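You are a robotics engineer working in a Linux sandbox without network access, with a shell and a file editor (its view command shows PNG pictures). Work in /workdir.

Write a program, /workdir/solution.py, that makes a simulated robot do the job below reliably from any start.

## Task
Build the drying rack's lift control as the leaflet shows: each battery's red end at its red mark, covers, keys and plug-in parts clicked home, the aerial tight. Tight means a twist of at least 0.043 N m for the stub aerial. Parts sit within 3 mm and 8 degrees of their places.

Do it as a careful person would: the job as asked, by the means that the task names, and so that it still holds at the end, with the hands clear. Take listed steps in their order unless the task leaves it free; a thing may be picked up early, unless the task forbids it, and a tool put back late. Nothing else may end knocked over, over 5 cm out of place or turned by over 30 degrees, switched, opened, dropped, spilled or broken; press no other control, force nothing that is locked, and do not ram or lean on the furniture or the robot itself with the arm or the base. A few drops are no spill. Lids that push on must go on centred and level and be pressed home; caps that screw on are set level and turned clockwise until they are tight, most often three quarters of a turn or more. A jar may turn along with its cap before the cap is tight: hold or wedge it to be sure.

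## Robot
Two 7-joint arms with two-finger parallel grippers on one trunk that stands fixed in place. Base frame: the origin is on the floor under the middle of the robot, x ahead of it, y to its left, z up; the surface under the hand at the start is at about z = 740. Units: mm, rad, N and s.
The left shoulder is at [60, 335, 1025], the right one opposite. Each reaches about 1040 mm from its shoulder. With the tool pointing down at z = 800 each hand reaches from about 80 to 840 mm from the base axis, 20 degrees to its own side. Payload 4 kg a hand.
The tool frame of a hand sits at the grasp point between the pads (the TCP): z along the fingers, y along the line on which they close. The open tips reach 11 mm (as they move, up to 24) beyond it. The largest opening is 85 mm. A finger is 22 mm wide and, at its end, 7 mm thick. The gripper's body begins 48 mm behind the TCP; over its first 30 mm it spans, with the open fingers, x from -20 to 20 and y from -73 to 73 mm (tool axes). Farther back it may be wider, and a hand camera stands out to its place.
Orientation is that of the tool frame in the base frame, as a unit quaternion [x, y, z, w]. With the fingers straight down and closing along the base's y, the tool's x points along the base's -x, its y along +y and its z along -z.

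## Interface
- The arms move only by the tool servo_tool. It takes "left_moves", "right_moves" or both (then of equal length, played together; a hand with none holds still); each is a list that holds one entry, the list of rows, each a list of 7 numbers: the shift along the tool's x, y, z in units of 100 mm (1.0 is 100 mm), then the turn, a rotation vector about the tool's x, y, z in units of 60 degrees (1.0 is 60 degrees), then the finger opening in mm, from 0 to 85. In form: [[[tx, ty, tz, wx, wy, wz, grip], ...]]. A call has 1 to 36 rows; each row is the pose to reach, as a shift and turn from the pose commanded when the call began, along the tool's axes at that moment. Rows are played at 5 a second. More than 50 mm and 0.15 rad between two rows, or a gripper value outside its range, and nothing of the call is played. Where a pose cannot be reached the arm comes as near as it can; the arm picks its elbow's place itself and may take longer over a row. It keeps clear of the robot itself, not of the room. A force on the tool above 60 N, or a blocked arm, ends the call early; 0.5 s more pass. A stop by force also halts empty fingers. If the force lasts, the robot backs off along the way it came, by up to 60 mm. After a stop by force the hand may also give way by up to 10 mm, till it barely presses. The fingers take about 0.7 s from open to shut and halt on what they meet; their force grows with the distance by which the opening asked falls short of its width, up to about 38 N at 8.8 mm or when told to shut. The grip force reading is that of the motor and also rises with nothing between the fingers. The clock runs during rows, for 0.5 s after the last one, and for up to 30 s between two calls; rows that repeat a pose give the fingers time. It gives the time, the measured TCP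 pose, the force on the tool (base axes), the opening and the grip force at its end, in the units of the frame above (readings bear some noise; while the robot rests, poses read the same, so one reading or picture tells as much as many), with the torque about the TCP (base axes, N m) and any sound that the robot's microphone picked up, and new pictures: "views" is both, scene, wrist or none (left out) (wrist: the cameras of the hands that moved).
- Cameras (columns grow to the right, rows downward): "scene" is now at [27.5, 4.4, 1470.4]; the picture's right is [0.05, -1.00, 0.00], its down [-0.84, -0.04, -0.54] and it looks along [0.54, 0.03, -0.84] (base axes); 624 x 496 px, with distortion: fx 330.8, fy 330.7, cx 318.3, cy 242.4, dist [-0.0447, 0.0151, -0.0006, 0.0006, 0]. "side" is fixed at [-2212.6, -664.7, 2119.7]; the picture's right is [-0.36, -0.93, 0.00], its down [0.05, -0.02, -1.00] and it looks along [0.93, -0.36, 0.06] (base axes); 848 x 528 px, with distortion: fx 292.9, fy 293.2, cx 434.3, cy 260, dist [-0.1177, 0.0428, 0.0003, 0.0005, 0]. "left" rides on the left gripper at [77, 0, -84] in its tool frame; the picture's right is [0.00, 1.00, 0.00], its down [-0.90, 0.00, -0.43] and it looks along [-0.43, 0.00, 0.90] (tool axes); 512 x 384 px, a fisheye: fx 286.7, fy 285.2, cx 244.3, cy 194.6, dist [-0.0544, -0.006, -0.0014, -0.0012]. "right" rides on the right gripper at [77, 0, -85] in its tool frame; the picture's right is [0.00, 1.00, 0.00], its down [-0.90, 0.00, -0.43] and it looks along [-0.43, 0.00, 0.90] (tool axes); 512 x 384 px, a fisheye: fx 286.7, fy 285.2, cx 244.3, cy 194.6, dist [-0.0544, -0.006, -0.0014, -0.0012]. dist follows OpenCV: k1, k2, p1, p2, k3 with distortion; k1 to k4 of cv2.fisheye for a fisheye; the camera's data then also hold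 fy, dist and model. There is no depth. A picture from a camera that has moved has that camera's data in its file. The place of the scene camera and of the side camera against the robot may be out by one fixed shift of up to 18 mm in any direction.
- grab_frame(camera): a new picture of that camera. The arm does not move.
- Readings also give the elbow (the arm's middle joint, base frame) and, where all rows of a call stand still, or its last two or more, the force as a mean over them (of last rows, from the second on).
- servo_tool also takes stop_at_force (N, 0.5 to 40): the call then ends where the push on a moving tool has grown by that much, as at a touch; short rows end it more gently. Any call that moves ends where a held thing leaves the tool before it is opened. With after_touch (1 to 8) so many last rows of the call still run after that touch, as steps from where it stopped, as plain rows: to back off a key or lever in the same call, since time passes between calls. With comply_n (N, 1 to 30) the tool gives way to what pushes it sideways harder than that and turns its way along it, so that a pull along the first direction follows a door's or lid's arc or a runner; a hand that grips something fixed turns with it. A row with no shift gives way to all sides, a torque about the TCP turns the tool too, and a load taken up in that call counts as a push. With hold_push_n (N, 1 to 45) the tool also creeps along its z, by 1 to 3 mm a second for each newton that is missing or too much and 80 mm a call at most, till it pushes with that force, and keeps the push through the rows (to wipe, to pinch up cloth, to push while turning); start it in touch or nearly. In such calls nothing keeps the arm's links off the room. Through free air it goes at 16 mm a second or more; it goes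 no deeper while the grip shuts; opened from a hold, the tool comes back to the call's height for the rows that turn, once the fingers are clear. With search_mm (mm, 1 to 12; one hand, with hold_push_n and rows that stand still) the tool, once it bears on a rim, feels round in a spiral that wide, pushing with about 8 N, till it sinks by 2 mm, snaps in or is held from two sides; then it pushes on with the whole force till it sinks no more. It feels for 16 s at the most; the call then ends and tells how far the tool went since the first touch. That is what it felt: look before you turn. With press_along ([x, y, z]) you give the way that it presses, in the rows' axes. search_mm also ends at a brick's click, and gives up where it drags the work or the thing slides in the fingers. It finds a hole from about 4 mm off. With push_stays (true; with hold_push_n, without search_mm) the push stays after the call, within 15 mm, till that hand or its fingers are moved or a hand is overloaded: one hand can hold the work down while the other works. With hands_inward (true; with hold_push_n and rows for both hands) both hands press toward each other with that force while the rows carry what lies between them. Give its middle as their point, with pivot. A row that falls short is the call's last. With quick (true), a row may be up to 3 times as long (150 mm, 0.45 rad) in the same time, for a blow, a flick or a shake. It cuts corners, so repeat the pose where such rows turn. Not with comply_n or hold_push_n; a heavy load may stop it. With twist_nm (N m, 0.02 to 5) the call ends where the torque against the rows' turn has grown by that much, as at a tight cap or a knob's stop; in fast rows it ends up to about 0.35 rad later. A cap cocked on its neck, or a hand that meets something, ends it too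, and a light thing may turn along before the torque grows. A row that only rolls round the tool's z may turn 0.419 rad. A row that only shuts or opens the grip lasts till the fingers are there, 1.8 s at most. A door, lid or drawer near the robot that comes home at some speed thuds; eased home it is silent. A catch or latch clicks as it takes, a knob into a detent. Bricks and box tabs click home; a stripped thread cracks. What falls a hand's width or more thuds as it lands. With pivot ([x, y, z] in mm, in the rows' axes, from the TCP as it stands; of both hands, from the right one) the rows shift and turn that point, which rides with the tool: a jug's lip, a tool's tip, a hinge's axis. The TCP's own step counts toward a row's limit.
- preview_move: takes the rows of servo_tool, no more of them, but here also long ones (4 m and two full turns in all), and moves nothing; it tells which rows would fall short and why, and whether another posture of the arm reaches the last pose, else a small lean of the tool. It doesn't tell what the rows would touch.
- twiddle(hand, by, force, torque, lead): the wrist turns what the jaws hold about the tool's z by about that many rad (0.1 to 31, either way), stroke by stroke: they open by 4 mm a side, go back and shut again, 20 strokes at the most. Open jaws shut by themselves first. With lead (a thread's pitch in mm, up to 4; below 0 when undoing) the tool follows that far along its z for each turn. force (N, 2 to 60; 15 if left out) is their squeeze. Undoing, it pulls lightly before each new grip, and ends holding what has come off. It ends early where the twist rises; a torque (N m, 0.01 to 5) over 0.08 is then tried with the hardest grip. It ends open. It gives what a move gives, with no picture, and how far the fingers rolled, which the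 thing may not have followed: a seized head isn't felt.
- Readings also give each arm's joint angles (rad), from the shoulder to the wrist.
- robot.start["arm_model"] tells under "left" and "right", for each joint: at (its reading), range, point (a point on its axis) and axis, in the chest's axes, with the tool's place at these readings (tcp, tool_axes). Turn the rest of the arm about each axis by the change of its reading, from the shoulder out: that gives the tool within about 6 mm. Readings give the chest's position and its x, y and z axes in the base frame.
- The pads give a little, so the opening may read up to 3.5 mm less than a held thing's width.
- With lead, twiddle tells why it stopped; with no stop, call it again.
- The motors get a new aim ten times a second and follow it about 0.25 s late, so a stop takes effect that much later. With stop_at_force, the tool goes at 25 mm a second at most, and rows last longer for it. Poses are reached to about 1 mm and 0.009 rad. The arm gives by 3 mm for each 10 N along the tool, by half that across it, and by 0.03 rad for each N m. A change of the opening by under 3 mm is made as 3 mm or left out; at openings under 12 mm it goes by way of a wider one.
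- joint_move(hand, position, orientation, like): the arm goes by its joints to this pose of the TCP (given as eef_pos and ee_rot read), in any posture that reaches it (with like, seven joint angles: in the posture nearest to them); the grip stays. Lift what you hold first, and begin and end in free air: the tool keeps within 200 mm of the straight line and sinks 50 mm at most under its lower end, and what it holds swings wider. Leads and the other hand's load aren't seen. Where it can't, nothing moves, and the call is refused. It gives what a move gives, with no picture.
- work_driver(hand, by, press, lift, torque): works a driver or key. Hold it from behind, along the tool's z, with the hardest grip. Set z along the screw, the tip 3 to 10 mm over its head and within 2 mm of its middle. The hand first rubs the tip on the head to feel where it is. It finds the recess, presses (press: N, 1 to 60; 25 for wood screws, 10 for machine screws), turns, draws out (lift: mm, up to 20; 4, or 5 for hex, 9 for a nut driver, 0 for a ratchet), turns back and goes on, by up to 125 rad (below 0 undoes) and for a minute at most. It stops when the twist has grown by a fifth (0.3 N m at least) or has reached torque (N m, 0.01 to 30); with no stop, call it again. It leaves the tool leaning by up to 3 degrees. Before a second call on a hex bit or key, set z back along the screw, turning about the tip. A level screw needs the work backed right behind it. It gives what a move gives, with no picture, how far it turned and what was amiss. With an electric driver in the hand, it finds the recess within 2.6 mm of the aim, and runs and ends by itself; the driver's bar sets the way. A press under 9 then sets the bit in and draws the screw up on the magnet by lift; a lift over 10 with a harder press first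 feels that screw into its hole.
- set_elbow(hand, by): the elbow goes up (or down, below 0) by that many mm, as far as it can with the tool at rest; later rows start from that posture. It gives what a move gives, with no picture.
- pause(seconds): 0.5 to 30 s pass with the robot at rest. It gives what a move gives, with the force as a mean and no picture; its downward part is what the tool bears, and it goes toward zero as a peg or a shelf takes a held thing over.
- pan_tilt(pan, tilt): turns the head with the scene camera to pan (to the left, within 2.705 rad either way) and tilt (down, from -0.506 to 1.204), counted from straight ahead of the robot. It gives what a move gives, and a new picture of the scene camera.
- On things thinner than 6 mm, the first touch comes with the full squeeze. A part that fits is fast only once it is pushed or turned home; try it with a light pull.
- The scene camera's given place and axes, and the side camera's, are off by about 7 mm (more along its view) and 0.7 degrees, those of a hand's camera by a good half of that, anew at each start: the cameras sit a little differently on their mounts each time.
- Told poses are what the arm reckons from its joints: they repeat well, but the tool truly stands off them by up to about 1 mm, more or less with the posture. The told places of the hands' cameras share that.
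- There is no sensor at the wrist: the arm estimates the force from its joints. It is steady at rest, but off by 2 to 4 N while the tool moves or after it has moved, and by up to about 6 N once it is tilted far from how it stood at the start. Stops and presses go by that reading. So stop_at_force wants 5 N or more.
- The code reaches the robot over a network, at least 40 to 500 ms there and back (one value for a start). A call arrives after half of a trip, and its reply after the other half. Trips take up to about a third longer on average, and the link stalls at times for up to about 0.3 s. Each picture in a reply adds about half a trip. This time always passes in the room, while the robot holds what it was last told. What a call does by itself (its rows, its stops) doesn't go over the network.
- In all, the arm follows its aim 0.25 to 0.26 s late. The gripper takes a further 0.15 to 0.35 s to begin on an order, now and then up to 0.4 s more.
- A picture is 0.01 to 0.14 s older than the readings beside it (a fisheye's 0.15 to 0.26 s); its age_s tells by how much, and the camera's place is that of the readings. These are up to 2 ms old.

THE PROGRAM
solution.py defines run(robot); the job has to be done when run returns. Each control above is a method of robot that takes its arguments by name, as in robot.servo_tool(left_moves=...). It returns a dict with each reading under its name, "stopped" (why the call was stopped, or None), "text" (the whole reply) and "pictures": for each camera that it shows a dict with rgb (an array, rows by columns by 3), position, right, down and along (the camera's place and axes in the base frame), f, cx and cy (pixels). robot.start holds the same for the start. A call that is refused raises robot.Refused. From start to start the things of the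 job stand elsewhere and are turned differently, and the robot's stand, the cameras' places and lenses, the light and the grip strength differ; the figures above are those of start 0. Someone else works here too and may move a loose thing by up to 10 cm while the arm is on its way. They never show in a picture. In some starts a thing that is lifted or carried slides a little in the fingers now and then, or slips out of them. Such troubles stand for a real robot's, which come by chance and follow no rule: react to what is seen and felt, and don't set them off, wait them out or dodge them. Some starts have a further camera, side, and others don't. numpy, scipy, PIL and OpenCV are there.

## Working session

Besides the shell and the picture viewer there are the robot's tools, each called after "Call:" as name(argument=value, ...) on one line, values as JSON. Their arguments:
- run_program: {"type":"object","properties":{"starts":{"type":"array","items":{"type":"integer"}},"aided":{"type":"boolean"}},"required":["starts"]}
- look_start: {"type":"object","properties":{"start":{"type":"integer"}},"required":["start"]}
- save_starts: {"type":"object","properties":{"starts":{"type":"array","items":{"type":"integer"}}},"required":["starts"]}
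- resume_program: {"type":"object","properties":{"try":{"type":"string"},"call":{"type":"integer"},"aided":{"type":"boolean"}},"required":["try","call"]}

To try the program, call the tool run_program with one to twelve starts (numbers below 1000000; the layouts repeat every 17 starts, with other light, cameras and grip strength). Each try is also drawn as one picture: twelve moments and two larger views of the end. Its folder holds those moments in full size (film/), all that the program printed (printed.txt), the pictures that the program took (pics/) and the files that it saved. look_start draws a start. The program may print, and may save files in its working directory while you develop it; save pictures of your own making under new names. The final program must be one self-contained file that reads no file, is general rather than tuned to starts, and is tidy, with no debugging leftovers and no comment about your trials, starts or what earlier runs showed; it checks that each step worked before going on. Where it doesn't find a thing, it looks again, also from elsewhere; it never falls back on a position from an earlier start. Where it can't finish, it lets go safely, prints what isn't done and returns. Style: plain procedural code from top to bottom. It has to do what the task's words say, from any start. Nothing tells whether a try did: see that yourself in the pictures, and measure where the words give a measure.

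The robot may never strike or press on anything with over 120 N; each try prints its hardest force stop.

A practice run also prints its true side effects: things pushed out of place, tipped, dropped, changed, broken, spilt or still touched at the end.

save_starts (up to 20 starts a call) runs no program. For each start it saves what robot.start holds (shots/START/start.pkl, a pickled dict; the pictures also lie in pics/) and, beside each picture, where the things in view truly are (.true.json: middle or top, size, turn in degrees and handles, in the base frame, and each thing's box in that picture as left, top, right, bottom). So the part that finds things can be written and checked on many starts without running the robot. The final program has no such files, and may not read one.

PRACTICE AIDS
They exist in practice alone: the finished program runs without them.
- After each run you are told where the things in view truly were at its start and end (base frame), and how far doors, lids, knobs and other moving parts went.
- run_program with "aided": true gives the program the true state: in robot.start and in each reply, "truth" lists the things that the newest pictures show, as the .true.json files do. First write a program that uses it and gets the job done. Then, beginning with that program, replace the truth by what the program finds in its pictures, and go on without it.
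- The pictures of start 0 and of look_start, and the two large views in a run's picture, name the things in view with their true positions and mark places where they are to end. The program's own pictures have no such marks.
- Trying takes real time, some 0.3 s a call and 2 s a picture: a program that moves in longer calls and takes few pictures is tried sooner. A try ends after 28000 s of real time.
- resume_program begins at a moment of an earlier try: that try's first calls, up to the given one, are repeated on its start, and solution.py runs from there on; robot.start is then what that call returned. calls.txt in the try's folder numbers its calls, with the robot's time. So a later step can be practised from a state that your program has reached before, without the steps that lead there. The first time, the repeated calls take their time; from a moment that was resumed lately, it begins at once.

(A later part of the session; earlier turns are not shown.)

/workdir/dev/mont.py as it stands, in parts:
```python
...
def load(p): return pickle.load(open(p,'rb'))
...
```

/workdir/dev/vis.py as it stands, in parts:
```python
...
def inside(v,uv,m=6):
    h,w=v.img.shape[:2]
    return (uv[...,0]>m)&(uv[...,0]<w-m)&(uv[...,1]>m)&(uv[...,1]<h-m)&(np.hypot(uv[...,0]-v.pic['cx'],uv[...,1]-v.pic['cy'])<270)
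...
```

View /workdir/pics/v.jpg

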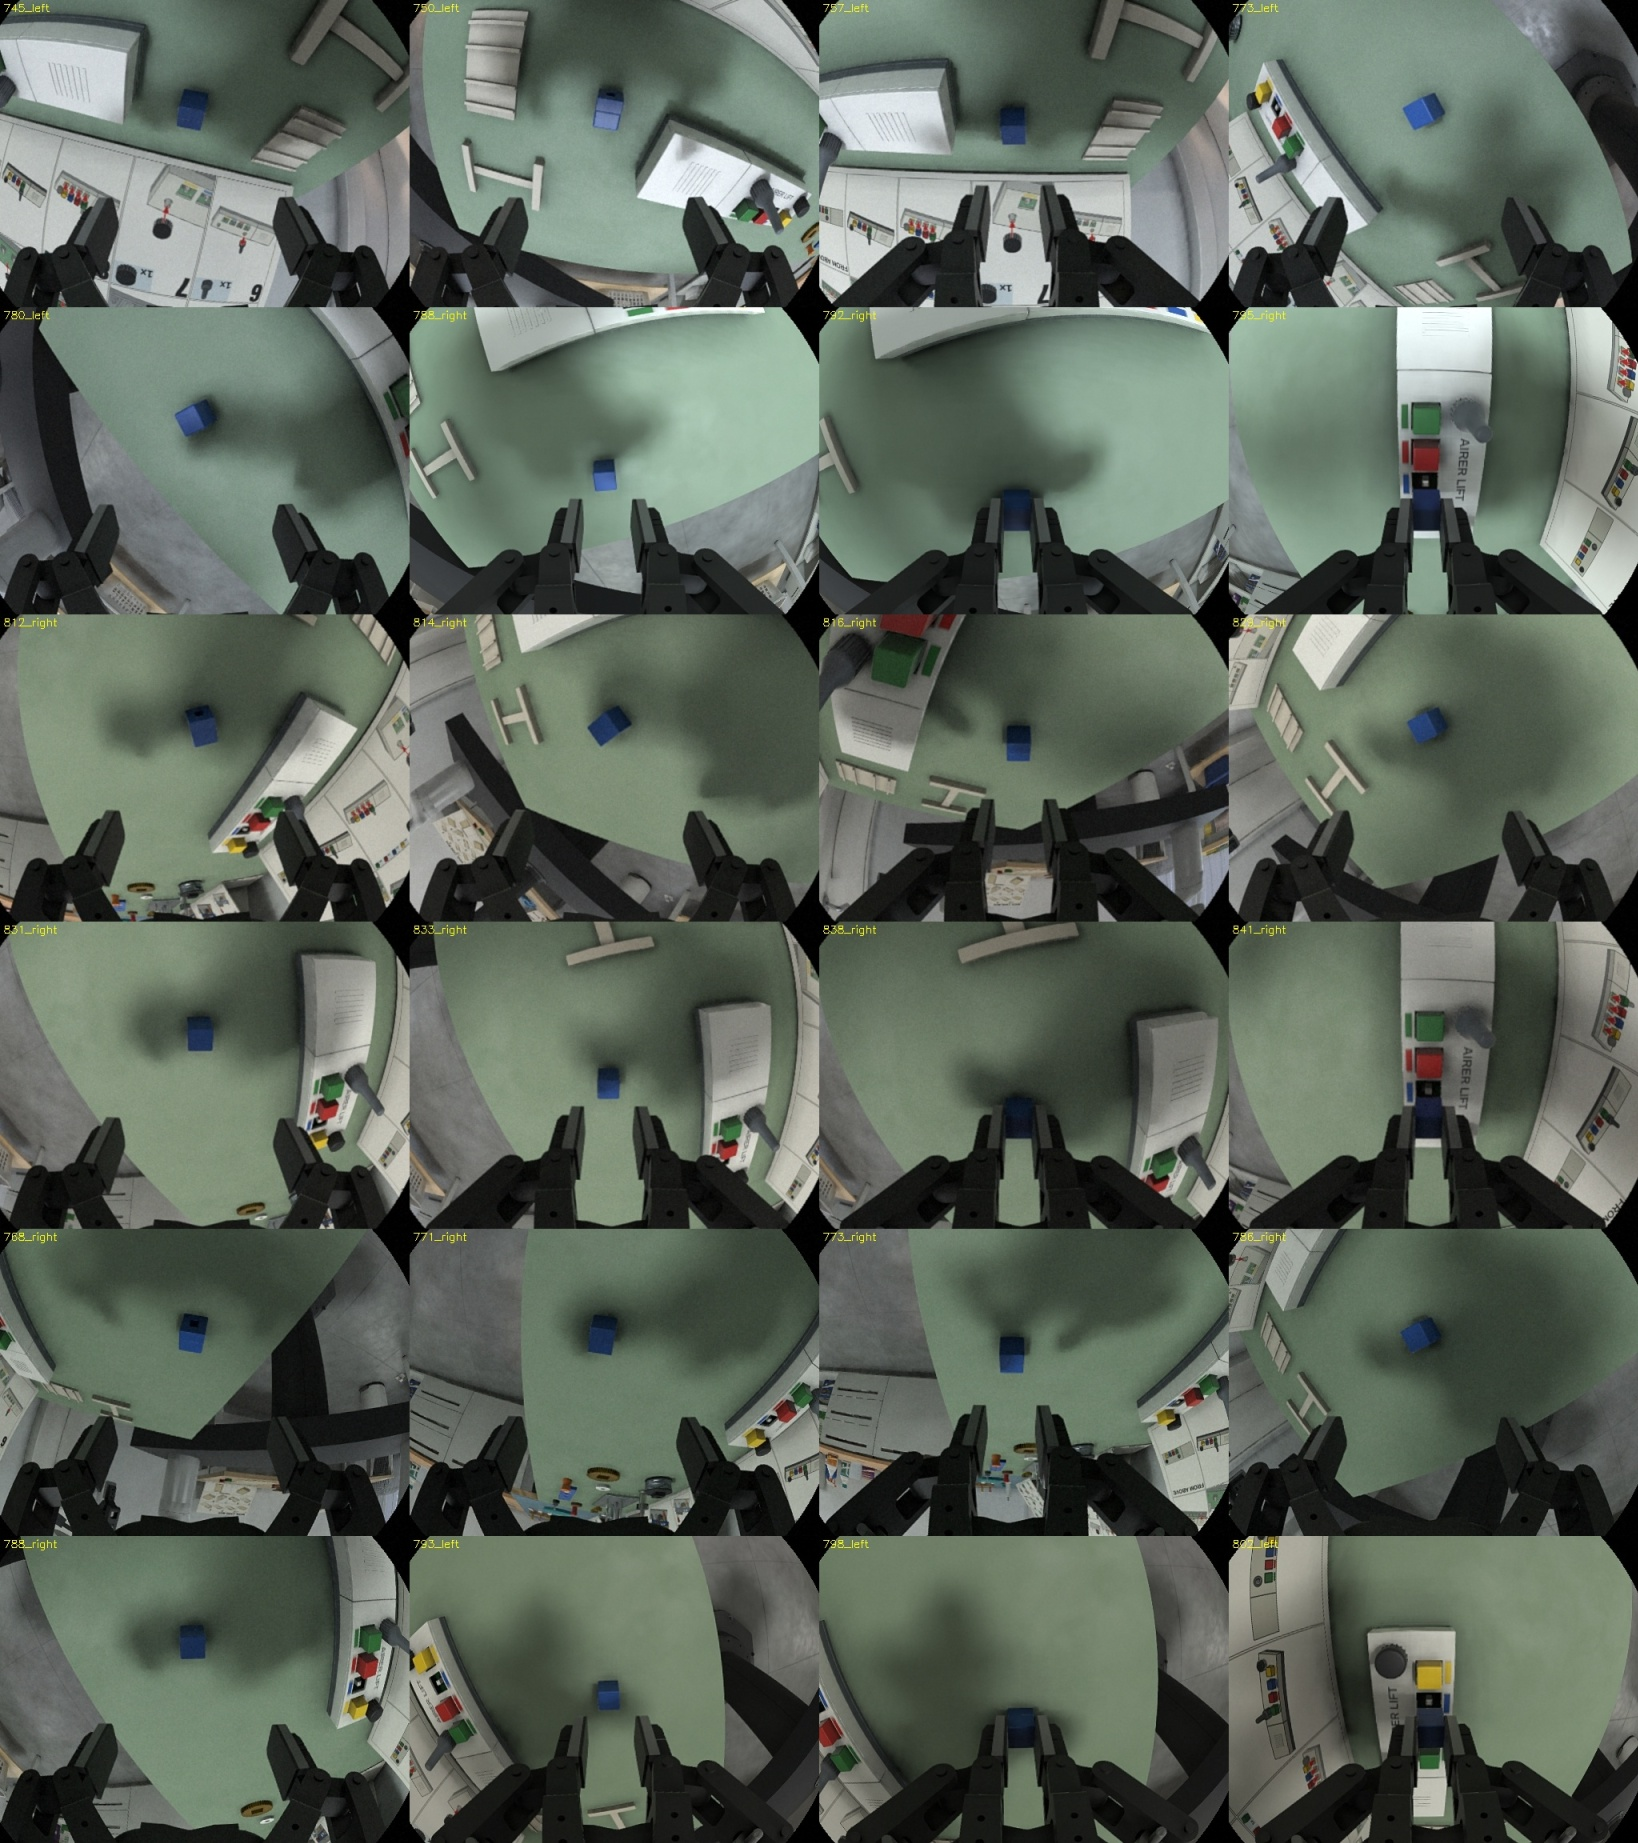

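```bash
cd /workdir; head -c 1500 runs/051_start137/calls.txt; echo; grep -c . runs/051_start137/calls.txt; for s in 137 140 143; do echo == $s; grep -n -i "force\b\|above\|overload\|60 N" runs/051_start$s/calls.txt | grep -v stop_at_force | cut -c1-260 | head -8; done; grep -n "twiddle" runs/051_start137/calls.txt | cut -c1-400
```

```text
1 2.0 s servo_tool
2 2.2 s grab_frame
3 4.0 s servo_tool
4 4.2 s grab_frame
5 6.0 s set_elbow
6 13.8 s servo_tool
7 15.8 s servo_tool
8 17.9 s servo_tool
9 19.9 s servo_tool
10 22.4 s servo_tool
11 24.6 s servo_tool
12 26.7 s servo_tool
13 26.9 s grab_frame
14 29.4 s servo_tool
15 31.4 s servo_tool
16 33.5 s servo_tool
17 35.6 s servo_tool
18 36.4 s servo_tool
19 36.6 s grab_frame
20 38.7 s servo_tool
21 40.6 s servo_tool
22 42.6 s servo_tool
23 44.7 s servo_tool
24 44.9 s grab_frame
25 47.6 s servo_tool
26 49.6 s servo_tool
27 51.5 s servo_tool
28 53.2 s set_elbow
29 54.6 s servo_tool
30 54.8 s grab_frame
31 56.9 s servo_tool
32 59.3 s servo_tool
33 61.8 s servo_tool
34 63.0 s servo_tool
35 63.2 s grab_frame
36 66.3 s servo_tool
37 68.5 s servo_tool
38 70.4 s servo_tool
39 71.7 s servo_tool
40 71.8 s grab_frame
41 74.2 s servo_tool
42 75.9 s servo_tool
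43 77.8 s servo_tool
44 79.8 s servo_tool
45 81.9 s servo_tool
46 87.5 s servo_tool
47 87.6 s grab_frame
48 92.0 s servo_tool
49 92.1 s grab_frame
50 94.4 s set_elbow
51 100.0 s servo_tool
52 100.2 s grab_frame
53 106.1 s servo_tool
54 106.3 s grab_frame
55 112.2 s servo_tool
56 112.4 s grab_frame
57 117.5 s servo_tool
58 117.7 s grab_frame
59 123.8 s servo_tool
60 124.0 s grab_frame
61 128.5 s servo_tool
62 128.6 s grab_frame
63 142.7 s servo_tool
64 145.8 s servo_tool
65 148.1 s servo_tool
66 150.3 s servo_tool
67 151.8 s servo_tool
68 157.8 s servo_tool
69 159.2 s servo_tool
70 179.9 s servo_tool
71 182.3 s servo_tool
72 18
700
== 137
== 140
== 143
409:409 846.5 s twiddle
413:413 865.2 s twiddle
416:416 881.5 s twiddle
419:419 898.0 s twiddle
423:423 915.9 s twiddle
426:426 939.7 s twiddle
429:429 957.1 s twiddle
```

```bash
cd /workdir; grep -v "#D" src/h_job.py
```

```text
# ---------------------------------------------------------------- handling

def lower(hand, goal, force, step=2.0):
    """Lowers the tool toward the goal until it meets that force.  Returns how far above the goal it is."""
    stopped = move(hand, raised(goal, S.aim[hand][2, 3] - goal[2, 3]), goal, step=step, stop_at_force=force)["stopped"]
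    short = S.tool[hand][2, 3] - goal[2, 3]
    if stopped:
        S.aim[hand] = raised(goal, short)
    elif short > 2:
        move(hand, raised(goal, short))
    return short


def let_go(hand, spare, lift):
    S.load = None
    move(hand, S.aim[hand], grip=opening(hand) + spare, rest=3)
    move(hand, raised(S.aim[hand], lift), step=12, rest=2)


def pick(item, way):
    """Looks at the thing from above its grasp, takes it and lifts it."""
    hand, before = way.hand, item.T
    use(hand)
    S.failed.append(way.grasp[:3, 3])
    travel(hand, raised(way.grasp, HOVER), grip=way.wide)
    if len(S.failed) % 3:  # a shadow can mislead this one view, so every third try does without it
        relocate([snap(hand)], item, 4)
    goal = item.T @ inv(before) @ way.grasp
    move(hand, raised(goal, 22), step=15)
    deeper = 1.5 * perched(item) * (len(S.failed) % 2)  # on a rest its height is less sure, so the tries differ
    if lower(hand, raised(goal, -deeper), 12, step=4) > 2.5 + deeper:
        raise Trouble("the fingers met something at the %s" % item.kind)
    move(hand, S.aim[hand], grip=0, rest=5)
    if abs(opening(hand) - way.width) > (5.5 if item.fallen and not way.final else 2.5):
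        let_go(hand, way.wide - opening(hand), HOVER)
        raise Trouble("the fingers missed the %s" % item.kind)
    S.load, S.handled, S.failed = item, item.kind, []
    S.held = frame((inv(S.tool[hand]) @ goal)[:3, 3] * [1, 0, 1]) @ inv(goal) @ item.T
    if way.final:
        view_load(hand, False)
    move(hand, raised(S.aim[hand], 30), step=10)


def drag(item):
    """Draws a thing a little way out of a tight spot, with the finger tips on its top."""
    hand, T, shift = warily(way_out, item)
    use(hand)
    travel(hand, raised(T, 20), grip=0)
    lower(hand, raised(T, -12), 6, step=1)
    pressing = raised(S.aim[hand], -3)
    move(hand, pressing, frame(shift) @ pressing, step=2, rest=2)
    move(hand, raised(S.aim[hand], HOVER), step=8)
    item.T, item.fallen = frame(0.7 * shift) @ item.T, True


def view_load(hand, carried):
    """Sees how the load sits between the pads: off to one side when just taken, lower when it has slid."""
    view, item, found = snap(hand), S.load, []
    before, centre = view.tool @ S.held, PARTS[item.kind].centre
    axes = tool_axes(heading(view.tool[:3, 1]) - 90)
    line, spread, far = (axes[:, 2], [.3, .3, 1.5], 9) if carried else (axes[:, 0], [1, .3, .03], -6)
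    for shift, spin in ((0, 0), (-3, 0), (3, 0), (6, 0), (far, 0), (0, -8), (0, 8)):
        start = frame(apply(before, centre) + shift * line, tilted(spin * axes[:, 1]) @ before[:3, :3]) @ frame(-centre)
        found.append(fit([view], item.model, start, spread + [.5, 1, .5], (6, 4, 3, 2), axes))
    best = max(found, key=lambda fitted: fitted[1])
    T, share = best if best[1] > 1.3 * found[0][1] else found[0]
    if not carried:
        item.share = share
    elif share < 0.55 * item.share:
        raise Trouble("the %s has shifted in the fingers" % item.kind)
    S.held = inv(view.tool) @ T
    view.screens += placed(item.pieces, T)
    return view


def sight(hand, seat):
    """Brings the load over its seat and sees just where the two are; a large load first looks past itself."""
    kind, views = S.load.kind, []
    for aside in (1, 0) if PARTS[kind].size.max() > 60 else (0,):
        over = frame(UP * (PARTS[kind].entry + 22) + aside * (15 * UP - 75 * S.desk[:3, 1]))
        travel(hand, over @ S.shell.T @ seat @ inv(S.held))
        views.append(view_load(hand, True))
    relocate(views, S.shell, 8)


def lay_down(hand, target):
    """Lowers the load at the target until it is borne, and lets it go."""
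    item, goal = S.load, target @ inv(S.held)
    travel(hand, raised(goal, 30))
    move(hand, raised(goal, 12), step=10)
    lower(hand, raised(goal, -4), 8, step=1.5)
    item.T = frame((*(S.tool[hand] @ S.held)[:2, 3], target[2, 3]), target[:3, :3])
    let_go(hand, 10, HOVER + 10)


def engage(hand, seat):
    """Sets the held part on its seat; where it meets a rim it tries the likeliest spot next."""
    entry = PARTS[S.load.kind].entry
    grid = np.stack(np.meshgrid(*[np.arange(-3, 3.1, 0.25)] * 2), -1)
    belief, S.clicks = np.exp(-norm(grid, axis=2) / 0.6), 0
    for hop in range(16):
        if hop % 4 == 0:
            sight(hand, seat)
        goal = S.shell.T @ seat @ inv(S.held)
        aim = frame((*grid[np.unravel_index(cv2.GaussianBlur(belief, (0, 0), 2).argmax(), belief.shape)], 0)) @ goal
        if S.load.kind == "plate" and hop % 4 == 0:
            past_cover = frame(2.5 * S.shell.T[:3, 0]) @ aim
            move(hand, raised(past_cover, 22), raised(past_cover, entry + 4), step=4)
        move(hand, raised(aim, entry + 3), step=6)
        lower(hand, raised(aim, -8), 8, step=1.5)
        miss = S.tool[hand][:3, 3] - goal[:3, 3]
        if miss[2] < entry - 2 or S.clicks:
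            return
        belief *= 1 - 0.85 * np.exp(-(norm(grid - miss[:2], axis=2) / 0.7) ** 4)
        move(hand, raised(S.aim[hand], 3))
    raise Trouble("the %s does not go in" % S.load.kind)


def press(hand, force):
    lower(hand, raised(S.aim[hand], -10 - force), force)


def follow(hand, item, seat):
    """Sees how the work has shifted the shell, and with it the part on its seat."""
    view = snap(hand)
    view.screens += placed(item.pieces, S.shell.T @ seat)
    score, T = refit([view], S.shell, S.shell.T)
    if score < 0.1:
        let_go(hand, 10, 0)
        raise Trouble("the shell is not where it was")
    S.shell.T, item.T, item.fallen = T, T @ seat, True


def press_home(hand, item):
    """Presses on the part with the shut finger tips.  Returns whether it clicked, or a loose fit is seen to be down."""
    goal = tips_on(item, PARTS[item.kind].aside * item.T[:3, 1], S.aim[hand][:3, :3])
    move(hand, S.aim[hand], grip=0, rest=3)
    move(hand, raised(goal, 12), step=8)
    for preload, force in ((0, 25), (0, 38), (5, 40)):
        if preload:
            move(hand, raised(S.aim[hand], -preload), step=2, rest=1)
        press(hand, force)
        above = S.tool[hand][2, 3] - goal[2, 3]
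        home = S.clicks or (item.kind in ("battery", "board") and -3 < above < 1.5)
        if home or above < -3:
            break
    move(hand, raised(goal, 35), step=12, rest=2)
    if home and not S.clicks:
        view = snap(hand)
        view.screens += placed(S.shell.pieces, S.shell.T)
        relocate([view], item, 4)
    return home


def sweep(hand, item, place):
    """The tool's yaws over the place, from which and to which it is free to roll clockwise."""
    blocks = obstacles(item, S.shell)
    yaws = np.arange(290, 69, -10) - posture(hand, frame(place, tool_axes(0))).roll
    room = np.array([min(gap(hand_balls(30), T, blocks), 2 * ease(hand, T) + 6)
                     for T in (frame(place, tool_axes(yaw)) for yaw in yaws)])
    a, b = max(runs(room >= min(10, np.sort(room)[-6])), key=np.ptp)
    return yaws[a], yaws[min(b - 1, a + 18)]


def screw(hand, item, seat, first, last):
    """Turns the aerial down in strokes between the two yaws.  Returns whether the twist rose twice in a row."""
    reach = S.tool[hand][2, 3] - S.shell.T[2, 3] - seat[2, 3] - 1.5
    stopped, rolled = False, 0.0
    while rolled < 50:
        by, torque = (0.5, 0.075) if stopped else (np.radians(first - last), 0.05)
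        why = take(S.robot.twiddle(hand=hand, by=float(by), force=20, torque=torque, lead=1.5))["stopped"] or ""
        S.load, S.aim[hand], S.grip[hand] = None, S.tool[hand], 30.0
        if (stopped and "twist" in why) or "nothing" in why:
            return "twist" in why
        stopped, rolled = "twist" in why, rolled + by
        follow(hand, item, seat)
        start = frame(item.T[:3, 3] + UP * reach, tool_axes(first))
        steer(hand, glide(S.aim[hand], start, roll=winding(hand, start)) + [start] * 2)
        raise_elbow(hand)
    return False


def insert(item, way):
    """Sets the held part on its seat and drives it home.  Returns whether it is home."""
    hand, kind, seat = way.hand, item.kind, nearest_seat(item.kind, way.target)
    if kind == "aerial":
        first, last = sweep(hand, item, way.release[:3, 3])
        seat = seat @ flat(0, 0, 0, first - yaw_and_lean(S.shell.T @ seat @ inv(S.held))[0])
    engage(hand, seat)
    if kind == "aerial":
        home = screw(hand, item, seat, first, last)
    else:
        if not S.clicks:
            press(hand, 20)
        home = S.clicks
    let_go(hand, 14 if kind == "board" else 4.5, 40)  # from the board, the tips have to get past the shell's walls
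    follow(hand, item, seat)
    return home or (kind != "aerial" and press_home(hand, item))


def nearest_seat(kind, T):
    return min(free_seats(kind), key=lambda seat: norm(S.shell.T @ seat - T))


def lodged(item):
    """Whether the part has sunk some way into its seat; pulling it out could lift the shell."""
    p, seat = PARTS[item.kind], S.shell.T @ nearest_seat(item.kind, item.T)
    off, k = centre_of(item) - apply(seat, p.centre), 2 * p.round
    return norm(off[:2]) < 3 and off[2] < p.entry - 2 and between(item.T[:3, k], seat[:3, k]) < 16 and upright(item)


def finish(item, way):
    """Drives a lodged part home where it is.  Returns whether it is home."""
    hand, seat = way.hand, nearest_seat(item.kind, item.T)
    use(hand)
    if item.kind != "aerial":
        travel(hand, raised(way.grasp, HOVER), grip=0)
        item.T, item.fallen = S.shell.T @ seat, True
        return press_home(hand, item)
    place = item.T[:3, 3] + UP * (PARTS[item.kind].lows[0] + tip(way.width))
    first, last = sweep(hand, item, place)
    travel(hand, frame(place + UP * HOVER, tool_axes(first)), grip=way.wide)
    lower(hand, frame(place, tool_axes(first)), 12, step=4)
    home = screw(hand, item, seat, first, last)
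    let_go(hand, 4.5, 40)
    return home


def build_in(item):
    """From now on the part counts as a piece of the shell."""
    seat = nearest_seat(item.kind, item.T)
    S.shell.pieces = S.shell.pieces + placed(item.pieces, seat)
    S.shell.model = model(S.shell.pieces, 2.5)
    S.things = [other for other in S.things if other is not item]
    S.taken.append((item.kind, seat[1, 3]))
    S.clicks = 0


def bring_home(kind, attempt):
    """Takes a part of this kind to its seat, by way of the table if it has to be turned or gripped anew."""
    if attempt:
        S.handled = kind if attempt > 3 else S.handled
        locate(tour(attempt), S.todo)
    item = min((item for item in S.things if item.kind == kind),
               key=lambda item: norm(item.T[:2, 3] - S.shell.T[:2, 3]), default=None)
    if item is None:
        raise Trouble("the %s is not to be seen" % kind)
    for k in range(6):
        inspect(item)
        try:
            way = warily(next_move, item)
        except Trouble:
            if not attempt:
                raise
            drag(item)
            continue
        if lodged(item) and (k == 0 or kind == "aerial"):
            home = finish(item, way)
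        else:
            pick(item, way)
            home = insert(item, way) if way.final else lay_down(way.hand, way.target)
        if home:
            return build_in(item)
    raise Trouble("the %s does not go home" % kind)


def back_off():
    """Lifts the working hand clear and lays its load on a bare spot."""
    hand, item = S.hand, S.load
    move(hand, raised(S.aim[hand], np.clip(S.table + 130 - S.aim[hand][2, 3], 0, 70)), step=15)
    if item:
        blocks, balls = obstacles(item), hand_balls(opening(hand) + 10)
        spots = rests_for(item, levelled(item.kind, item.T))
        costs = [cost + strain(hand, T @ inv(S.held)) + worry(gap(balls, T @ inv(S.held), blocks)) for T, cost in spots]
        lay_down(hand, spots[np.argmin(costs)][0] if spots else item.T)
    unwind(hand)


def persist(step, subject):
    """Takes a step; after a mishap it backs off and takes it again."""
    for attempt in range(12):
        try:
            if attempt:
                back_off()
            return step(subject, attempt)
        except (Trouble, S.robot.Refused) as trouble:
            print("Trying again, as %s." % trouble)
    raise Trouble("twelve attempts have failed")


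def run(robot):
    begin(robot)
    try:
        persist(first_look, draw_back())
        while S.todo:
            persist(bring_home, S.todo[0])
            S.todo.pop(0)
        print("The lift control is built.")
    except (Trouble, robot.Refused) as trouble:
        print("Stopped, as %s.  Not built in: %s." % (trouble, ", ".join(S.todo)))
    try:
        back_off()
        park(S.hand)
    except (Trouble, robot.Refused) as trouble:
        print("The hands are not clear, as %s." % trouble)
```

```bash
cd /workdir; cat runs/051_start137/pics/759_right.json | head -c 700; echo; cat > dev/inside.py <<'EOF'
import sys,glob,json,cv2,numpy as np
run=sys.argv[1]
ends={int(a.split(':')[0]):[float(x) for x in a.split(':')[1].split(',')] for a in sys.argv[2:]}
def proj(c,P):
    R=np.array([c['right'],c['down'],c['along']]); q=(P-np.array(c['position']))@R.T
    r=np.hypot(q[...,0],q[...,1]); th=np.arctan2(r,q[...,2]); k=c['dist']
    d=th*(1+k[0]*th**2+k[1]*th**4+k[2]*th**6+k[3]*th**8)
    return np.stack([c['cx']+c['f']*d*q[...,0]/r,c['cy']+c.get('fy',c['f'])*d*q[...,1]/r],-1).astype(np.float32)
tiles=[]
for s,(x,y,a) in ends.items():
    a=np.radians(a); u,v=np.meshgrid(np.arange(-125,125,.4),np.arange(50,-50,-.4))
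    P=np.stack([x+u*np.cos(a)-v*np.sin(a),y+u*np.sin(a)+v*np.cos(a),u*0+758],-1)
    seq=[]
    for f in sorted(glob.glob(f'runs/{run}_start{s}/pics/*.png'),key=lambda f:int(f.split('/')[-1].split('_')[0])):
        if 'scene' in f or 'side' in f: continue
        c=json.load(open(f[:-4]+'.json'))
        if np.linalg.norm(np.array(c['position'])-[x,y,758])>300: continue
        m=proj(c,P[::10,::10]); ins=((m[...,0]>0)&(m[...,0]<512)&(m[...,1]>0)&(m[...,1]<384)).mean()
        if ins<.85: continue
        m=proj(c,P); im=cv2.remap(cv2.imread(f),m[...,0],m[...,1],cv2.INTER_CUBIC)
        b=im[85:165,300:520].astype(float); g=((b[...,1]>1.45*b[...,2])&(b[...,1]>25)).mean()
        seq.append((f,im,g))
    good=[t for t in seq if t[2]>.3]
    f,im,g=good[-1]; cv2.putText(im,f"{s} {f.split('/')[-1][:-4]}",(4,14),0,.5,(0,255,255),1); tiles.append(im)
while len(tiles)%3: tiles.append(tiles[0]*0)
cv2.imwrite('pics/v.jpg',np.vstack([np.hstack(tiles[i:i+3]) for i in range(0,len(tiles),3)]))
EOF
export OMP_NUM_THREADS=1; python3 dev/inside.py 051 135:587,52,-49 136:591,62,-56 137:530,59,-48 138:536,-34,-49 139:524,19,-91 140:620,7,-55 141:558,-4,-35 142:602,59,-46 143:588,136,131 144:638,31,-47 145:640,168,-46 146:631,142,-44
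```

```text
{"position": [500.5, 73.4, 916.6], "right": [0.7376, 0.6752, 0.0032], "down": [0.6045, -0.6625, 0.4423], "along": [0.3007, -0.3243, -0.8969], "f": 286.7, "cx": 244.3, "cy": 194.6, "fy": 285.2, "dist": [-0.0544, -0.006, -0.0014, -0.0012], "model": "fisheye", "age_s": 0.226}
```

View /workdir/pics/v.jpg

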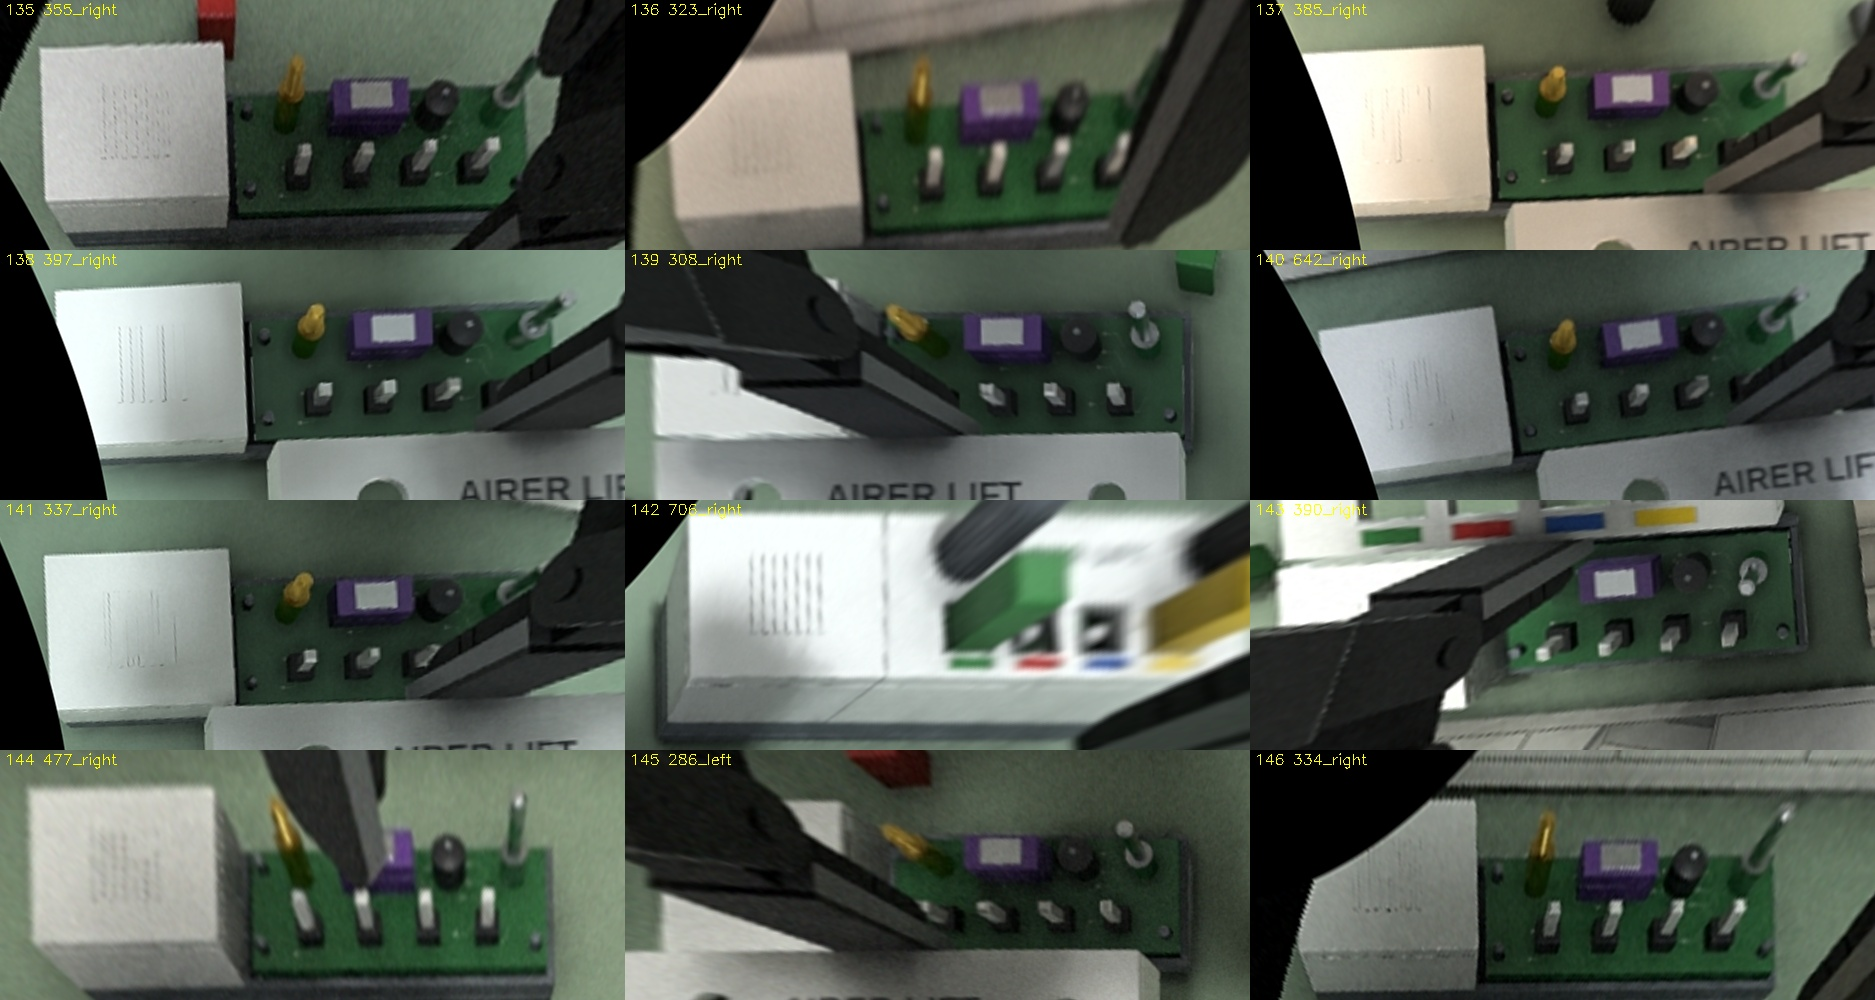

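```bash
cd /workdir; grep -n "todo *=" src/*.py | head; grep -n "ORDER" src/b_parts.py | head -3; python3 - <<'EOF'
s=open('dev/inside.py').read()
s=s.replace("""    good=[t for t in seq if t[2]>.3]
""","""    def ok(im):
        b=im[80:170,60:215].astype(float); red=(b[...,2]>1.8*b[...,1])&(b[...,2]>50)
        return red[:45].mean()>.03 and red[45:].mean()>.03
    good=[t for t in seq if ok(t[1]) and int(t[0].split('/')[-1].split('_')[0])<640]
    if s==142:
        extra=[t for t in seq if t[2]>.3 and int(t[0].split('/')[-1].split('_')[0])<500][-1][1]
""").replace("while len(tiles)%3","tiles.append(extra)\nwhile len(tiles)%3")
open('dev/inside2.py','w').write(s)
EOF
export OMP_NUM_THREADS=1; python3 dev/inside2.py 051 135:587,52,-49 136:591,62,-56 137:530,59,-48 138:536,-34,-49 139:524,19,-91 140:620,7,-55 141:558,-4,-35 142:602,59,-46 143:588,136,131 144:638,31,-47 145:640,168,-46 146:631,142,-44
```

```text
src/z_debug.py:100:    pickle.dump(dict(views=pack(views), screens=[v.screens for v in views], kind=item.kind, T=T, before=before, mount=S.mount, tint=S.tint, table=S.table, truth=S.robot.truth, todo=S.todo, taken=S.taken), open(name + ".pkl", "wb"))
86:ORDER = ("battery", "battery", "board", "buzzer", "radio", "cover", "plate", "aerial", "wheel",
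```

View /workdir/pics/v.jpg

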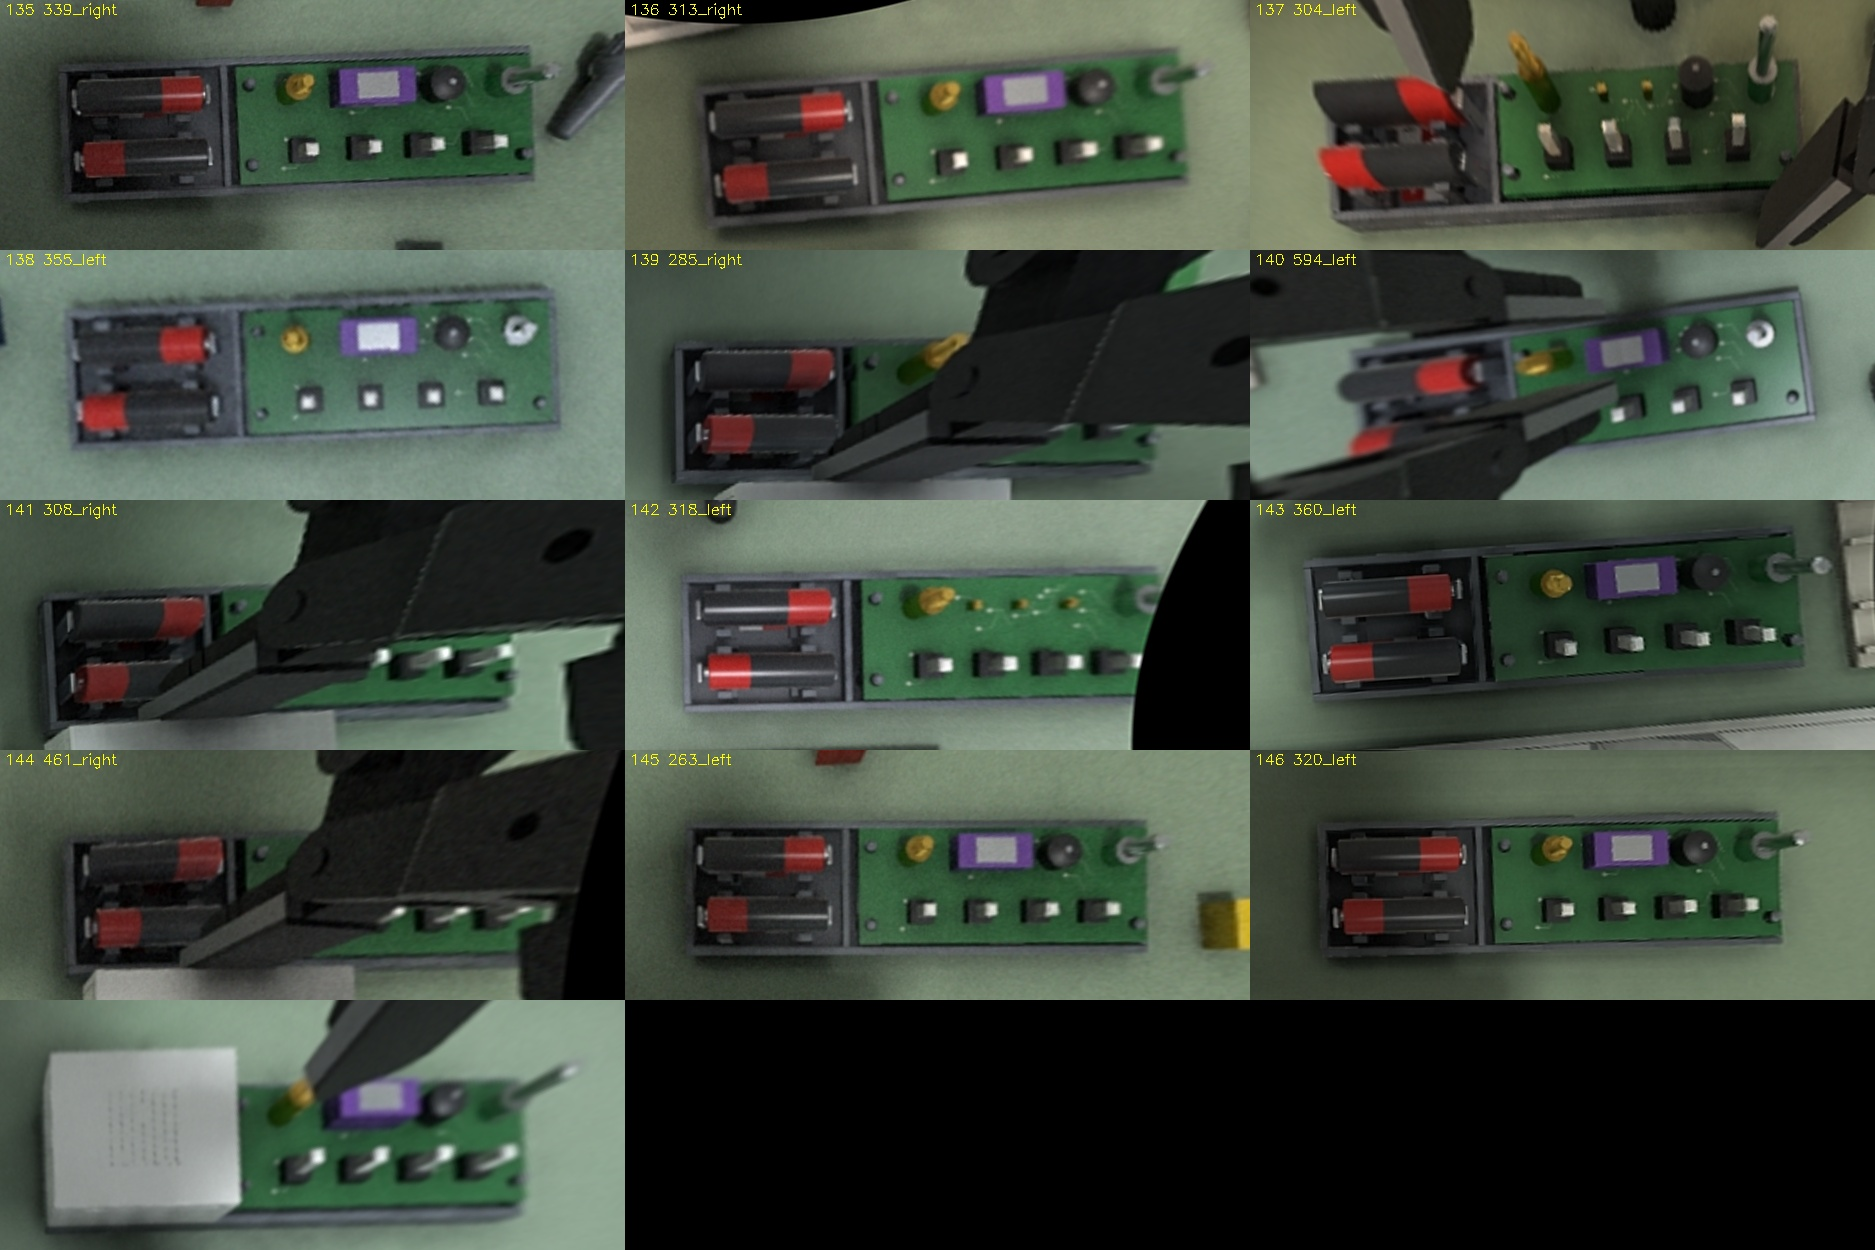

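```bash
cd /workdir; python3 - <<'EOF'
s=open('dev/inside.py').read()
s=s.replace("u*0+758","u*0+744").replace("seq.append((f,im,g))","""bay=np.array([x-65*np.cos(a),y-65*np.sin(a),744]); d=np.array(c['position'])-bay
        b=im[70:180,60:215].astype(float); red=((b[...,2]>1.6*b[...,1])&(b[...,2]>35)).mean()
        seq.append((f,im,(np.hypot(*d[:2])/d[2],red)))""")
s=s.replace("    good=[t for t in seq if t[2]>.3]\n","    good=sorted([t for t in seq[:5] if t[2][1]>.004] or seq[:5],key=lambda t:-t[2][0])\n")
s=s.replace("        if 'scene' in f","        if len(seq)>=5: break\n        if 'scene' in f").replace(">300: continue",">330: continue")
open('dev/inside3.py','w').write(s)
EOF
export OMP_NUM_THREADS=1; python3 dev/inside3.py 051 135:584,54,-47 136:583,55,-52 137:527,60,-45 138:535,-33,-47 139:515,20,-90 140:616,8,-46 141:552,-4,-31 142:598,60,-45 143:584,133,136 144:633,25,-45 145:633,166,-45 146:627,145,-43
```

```text
(no output)
```

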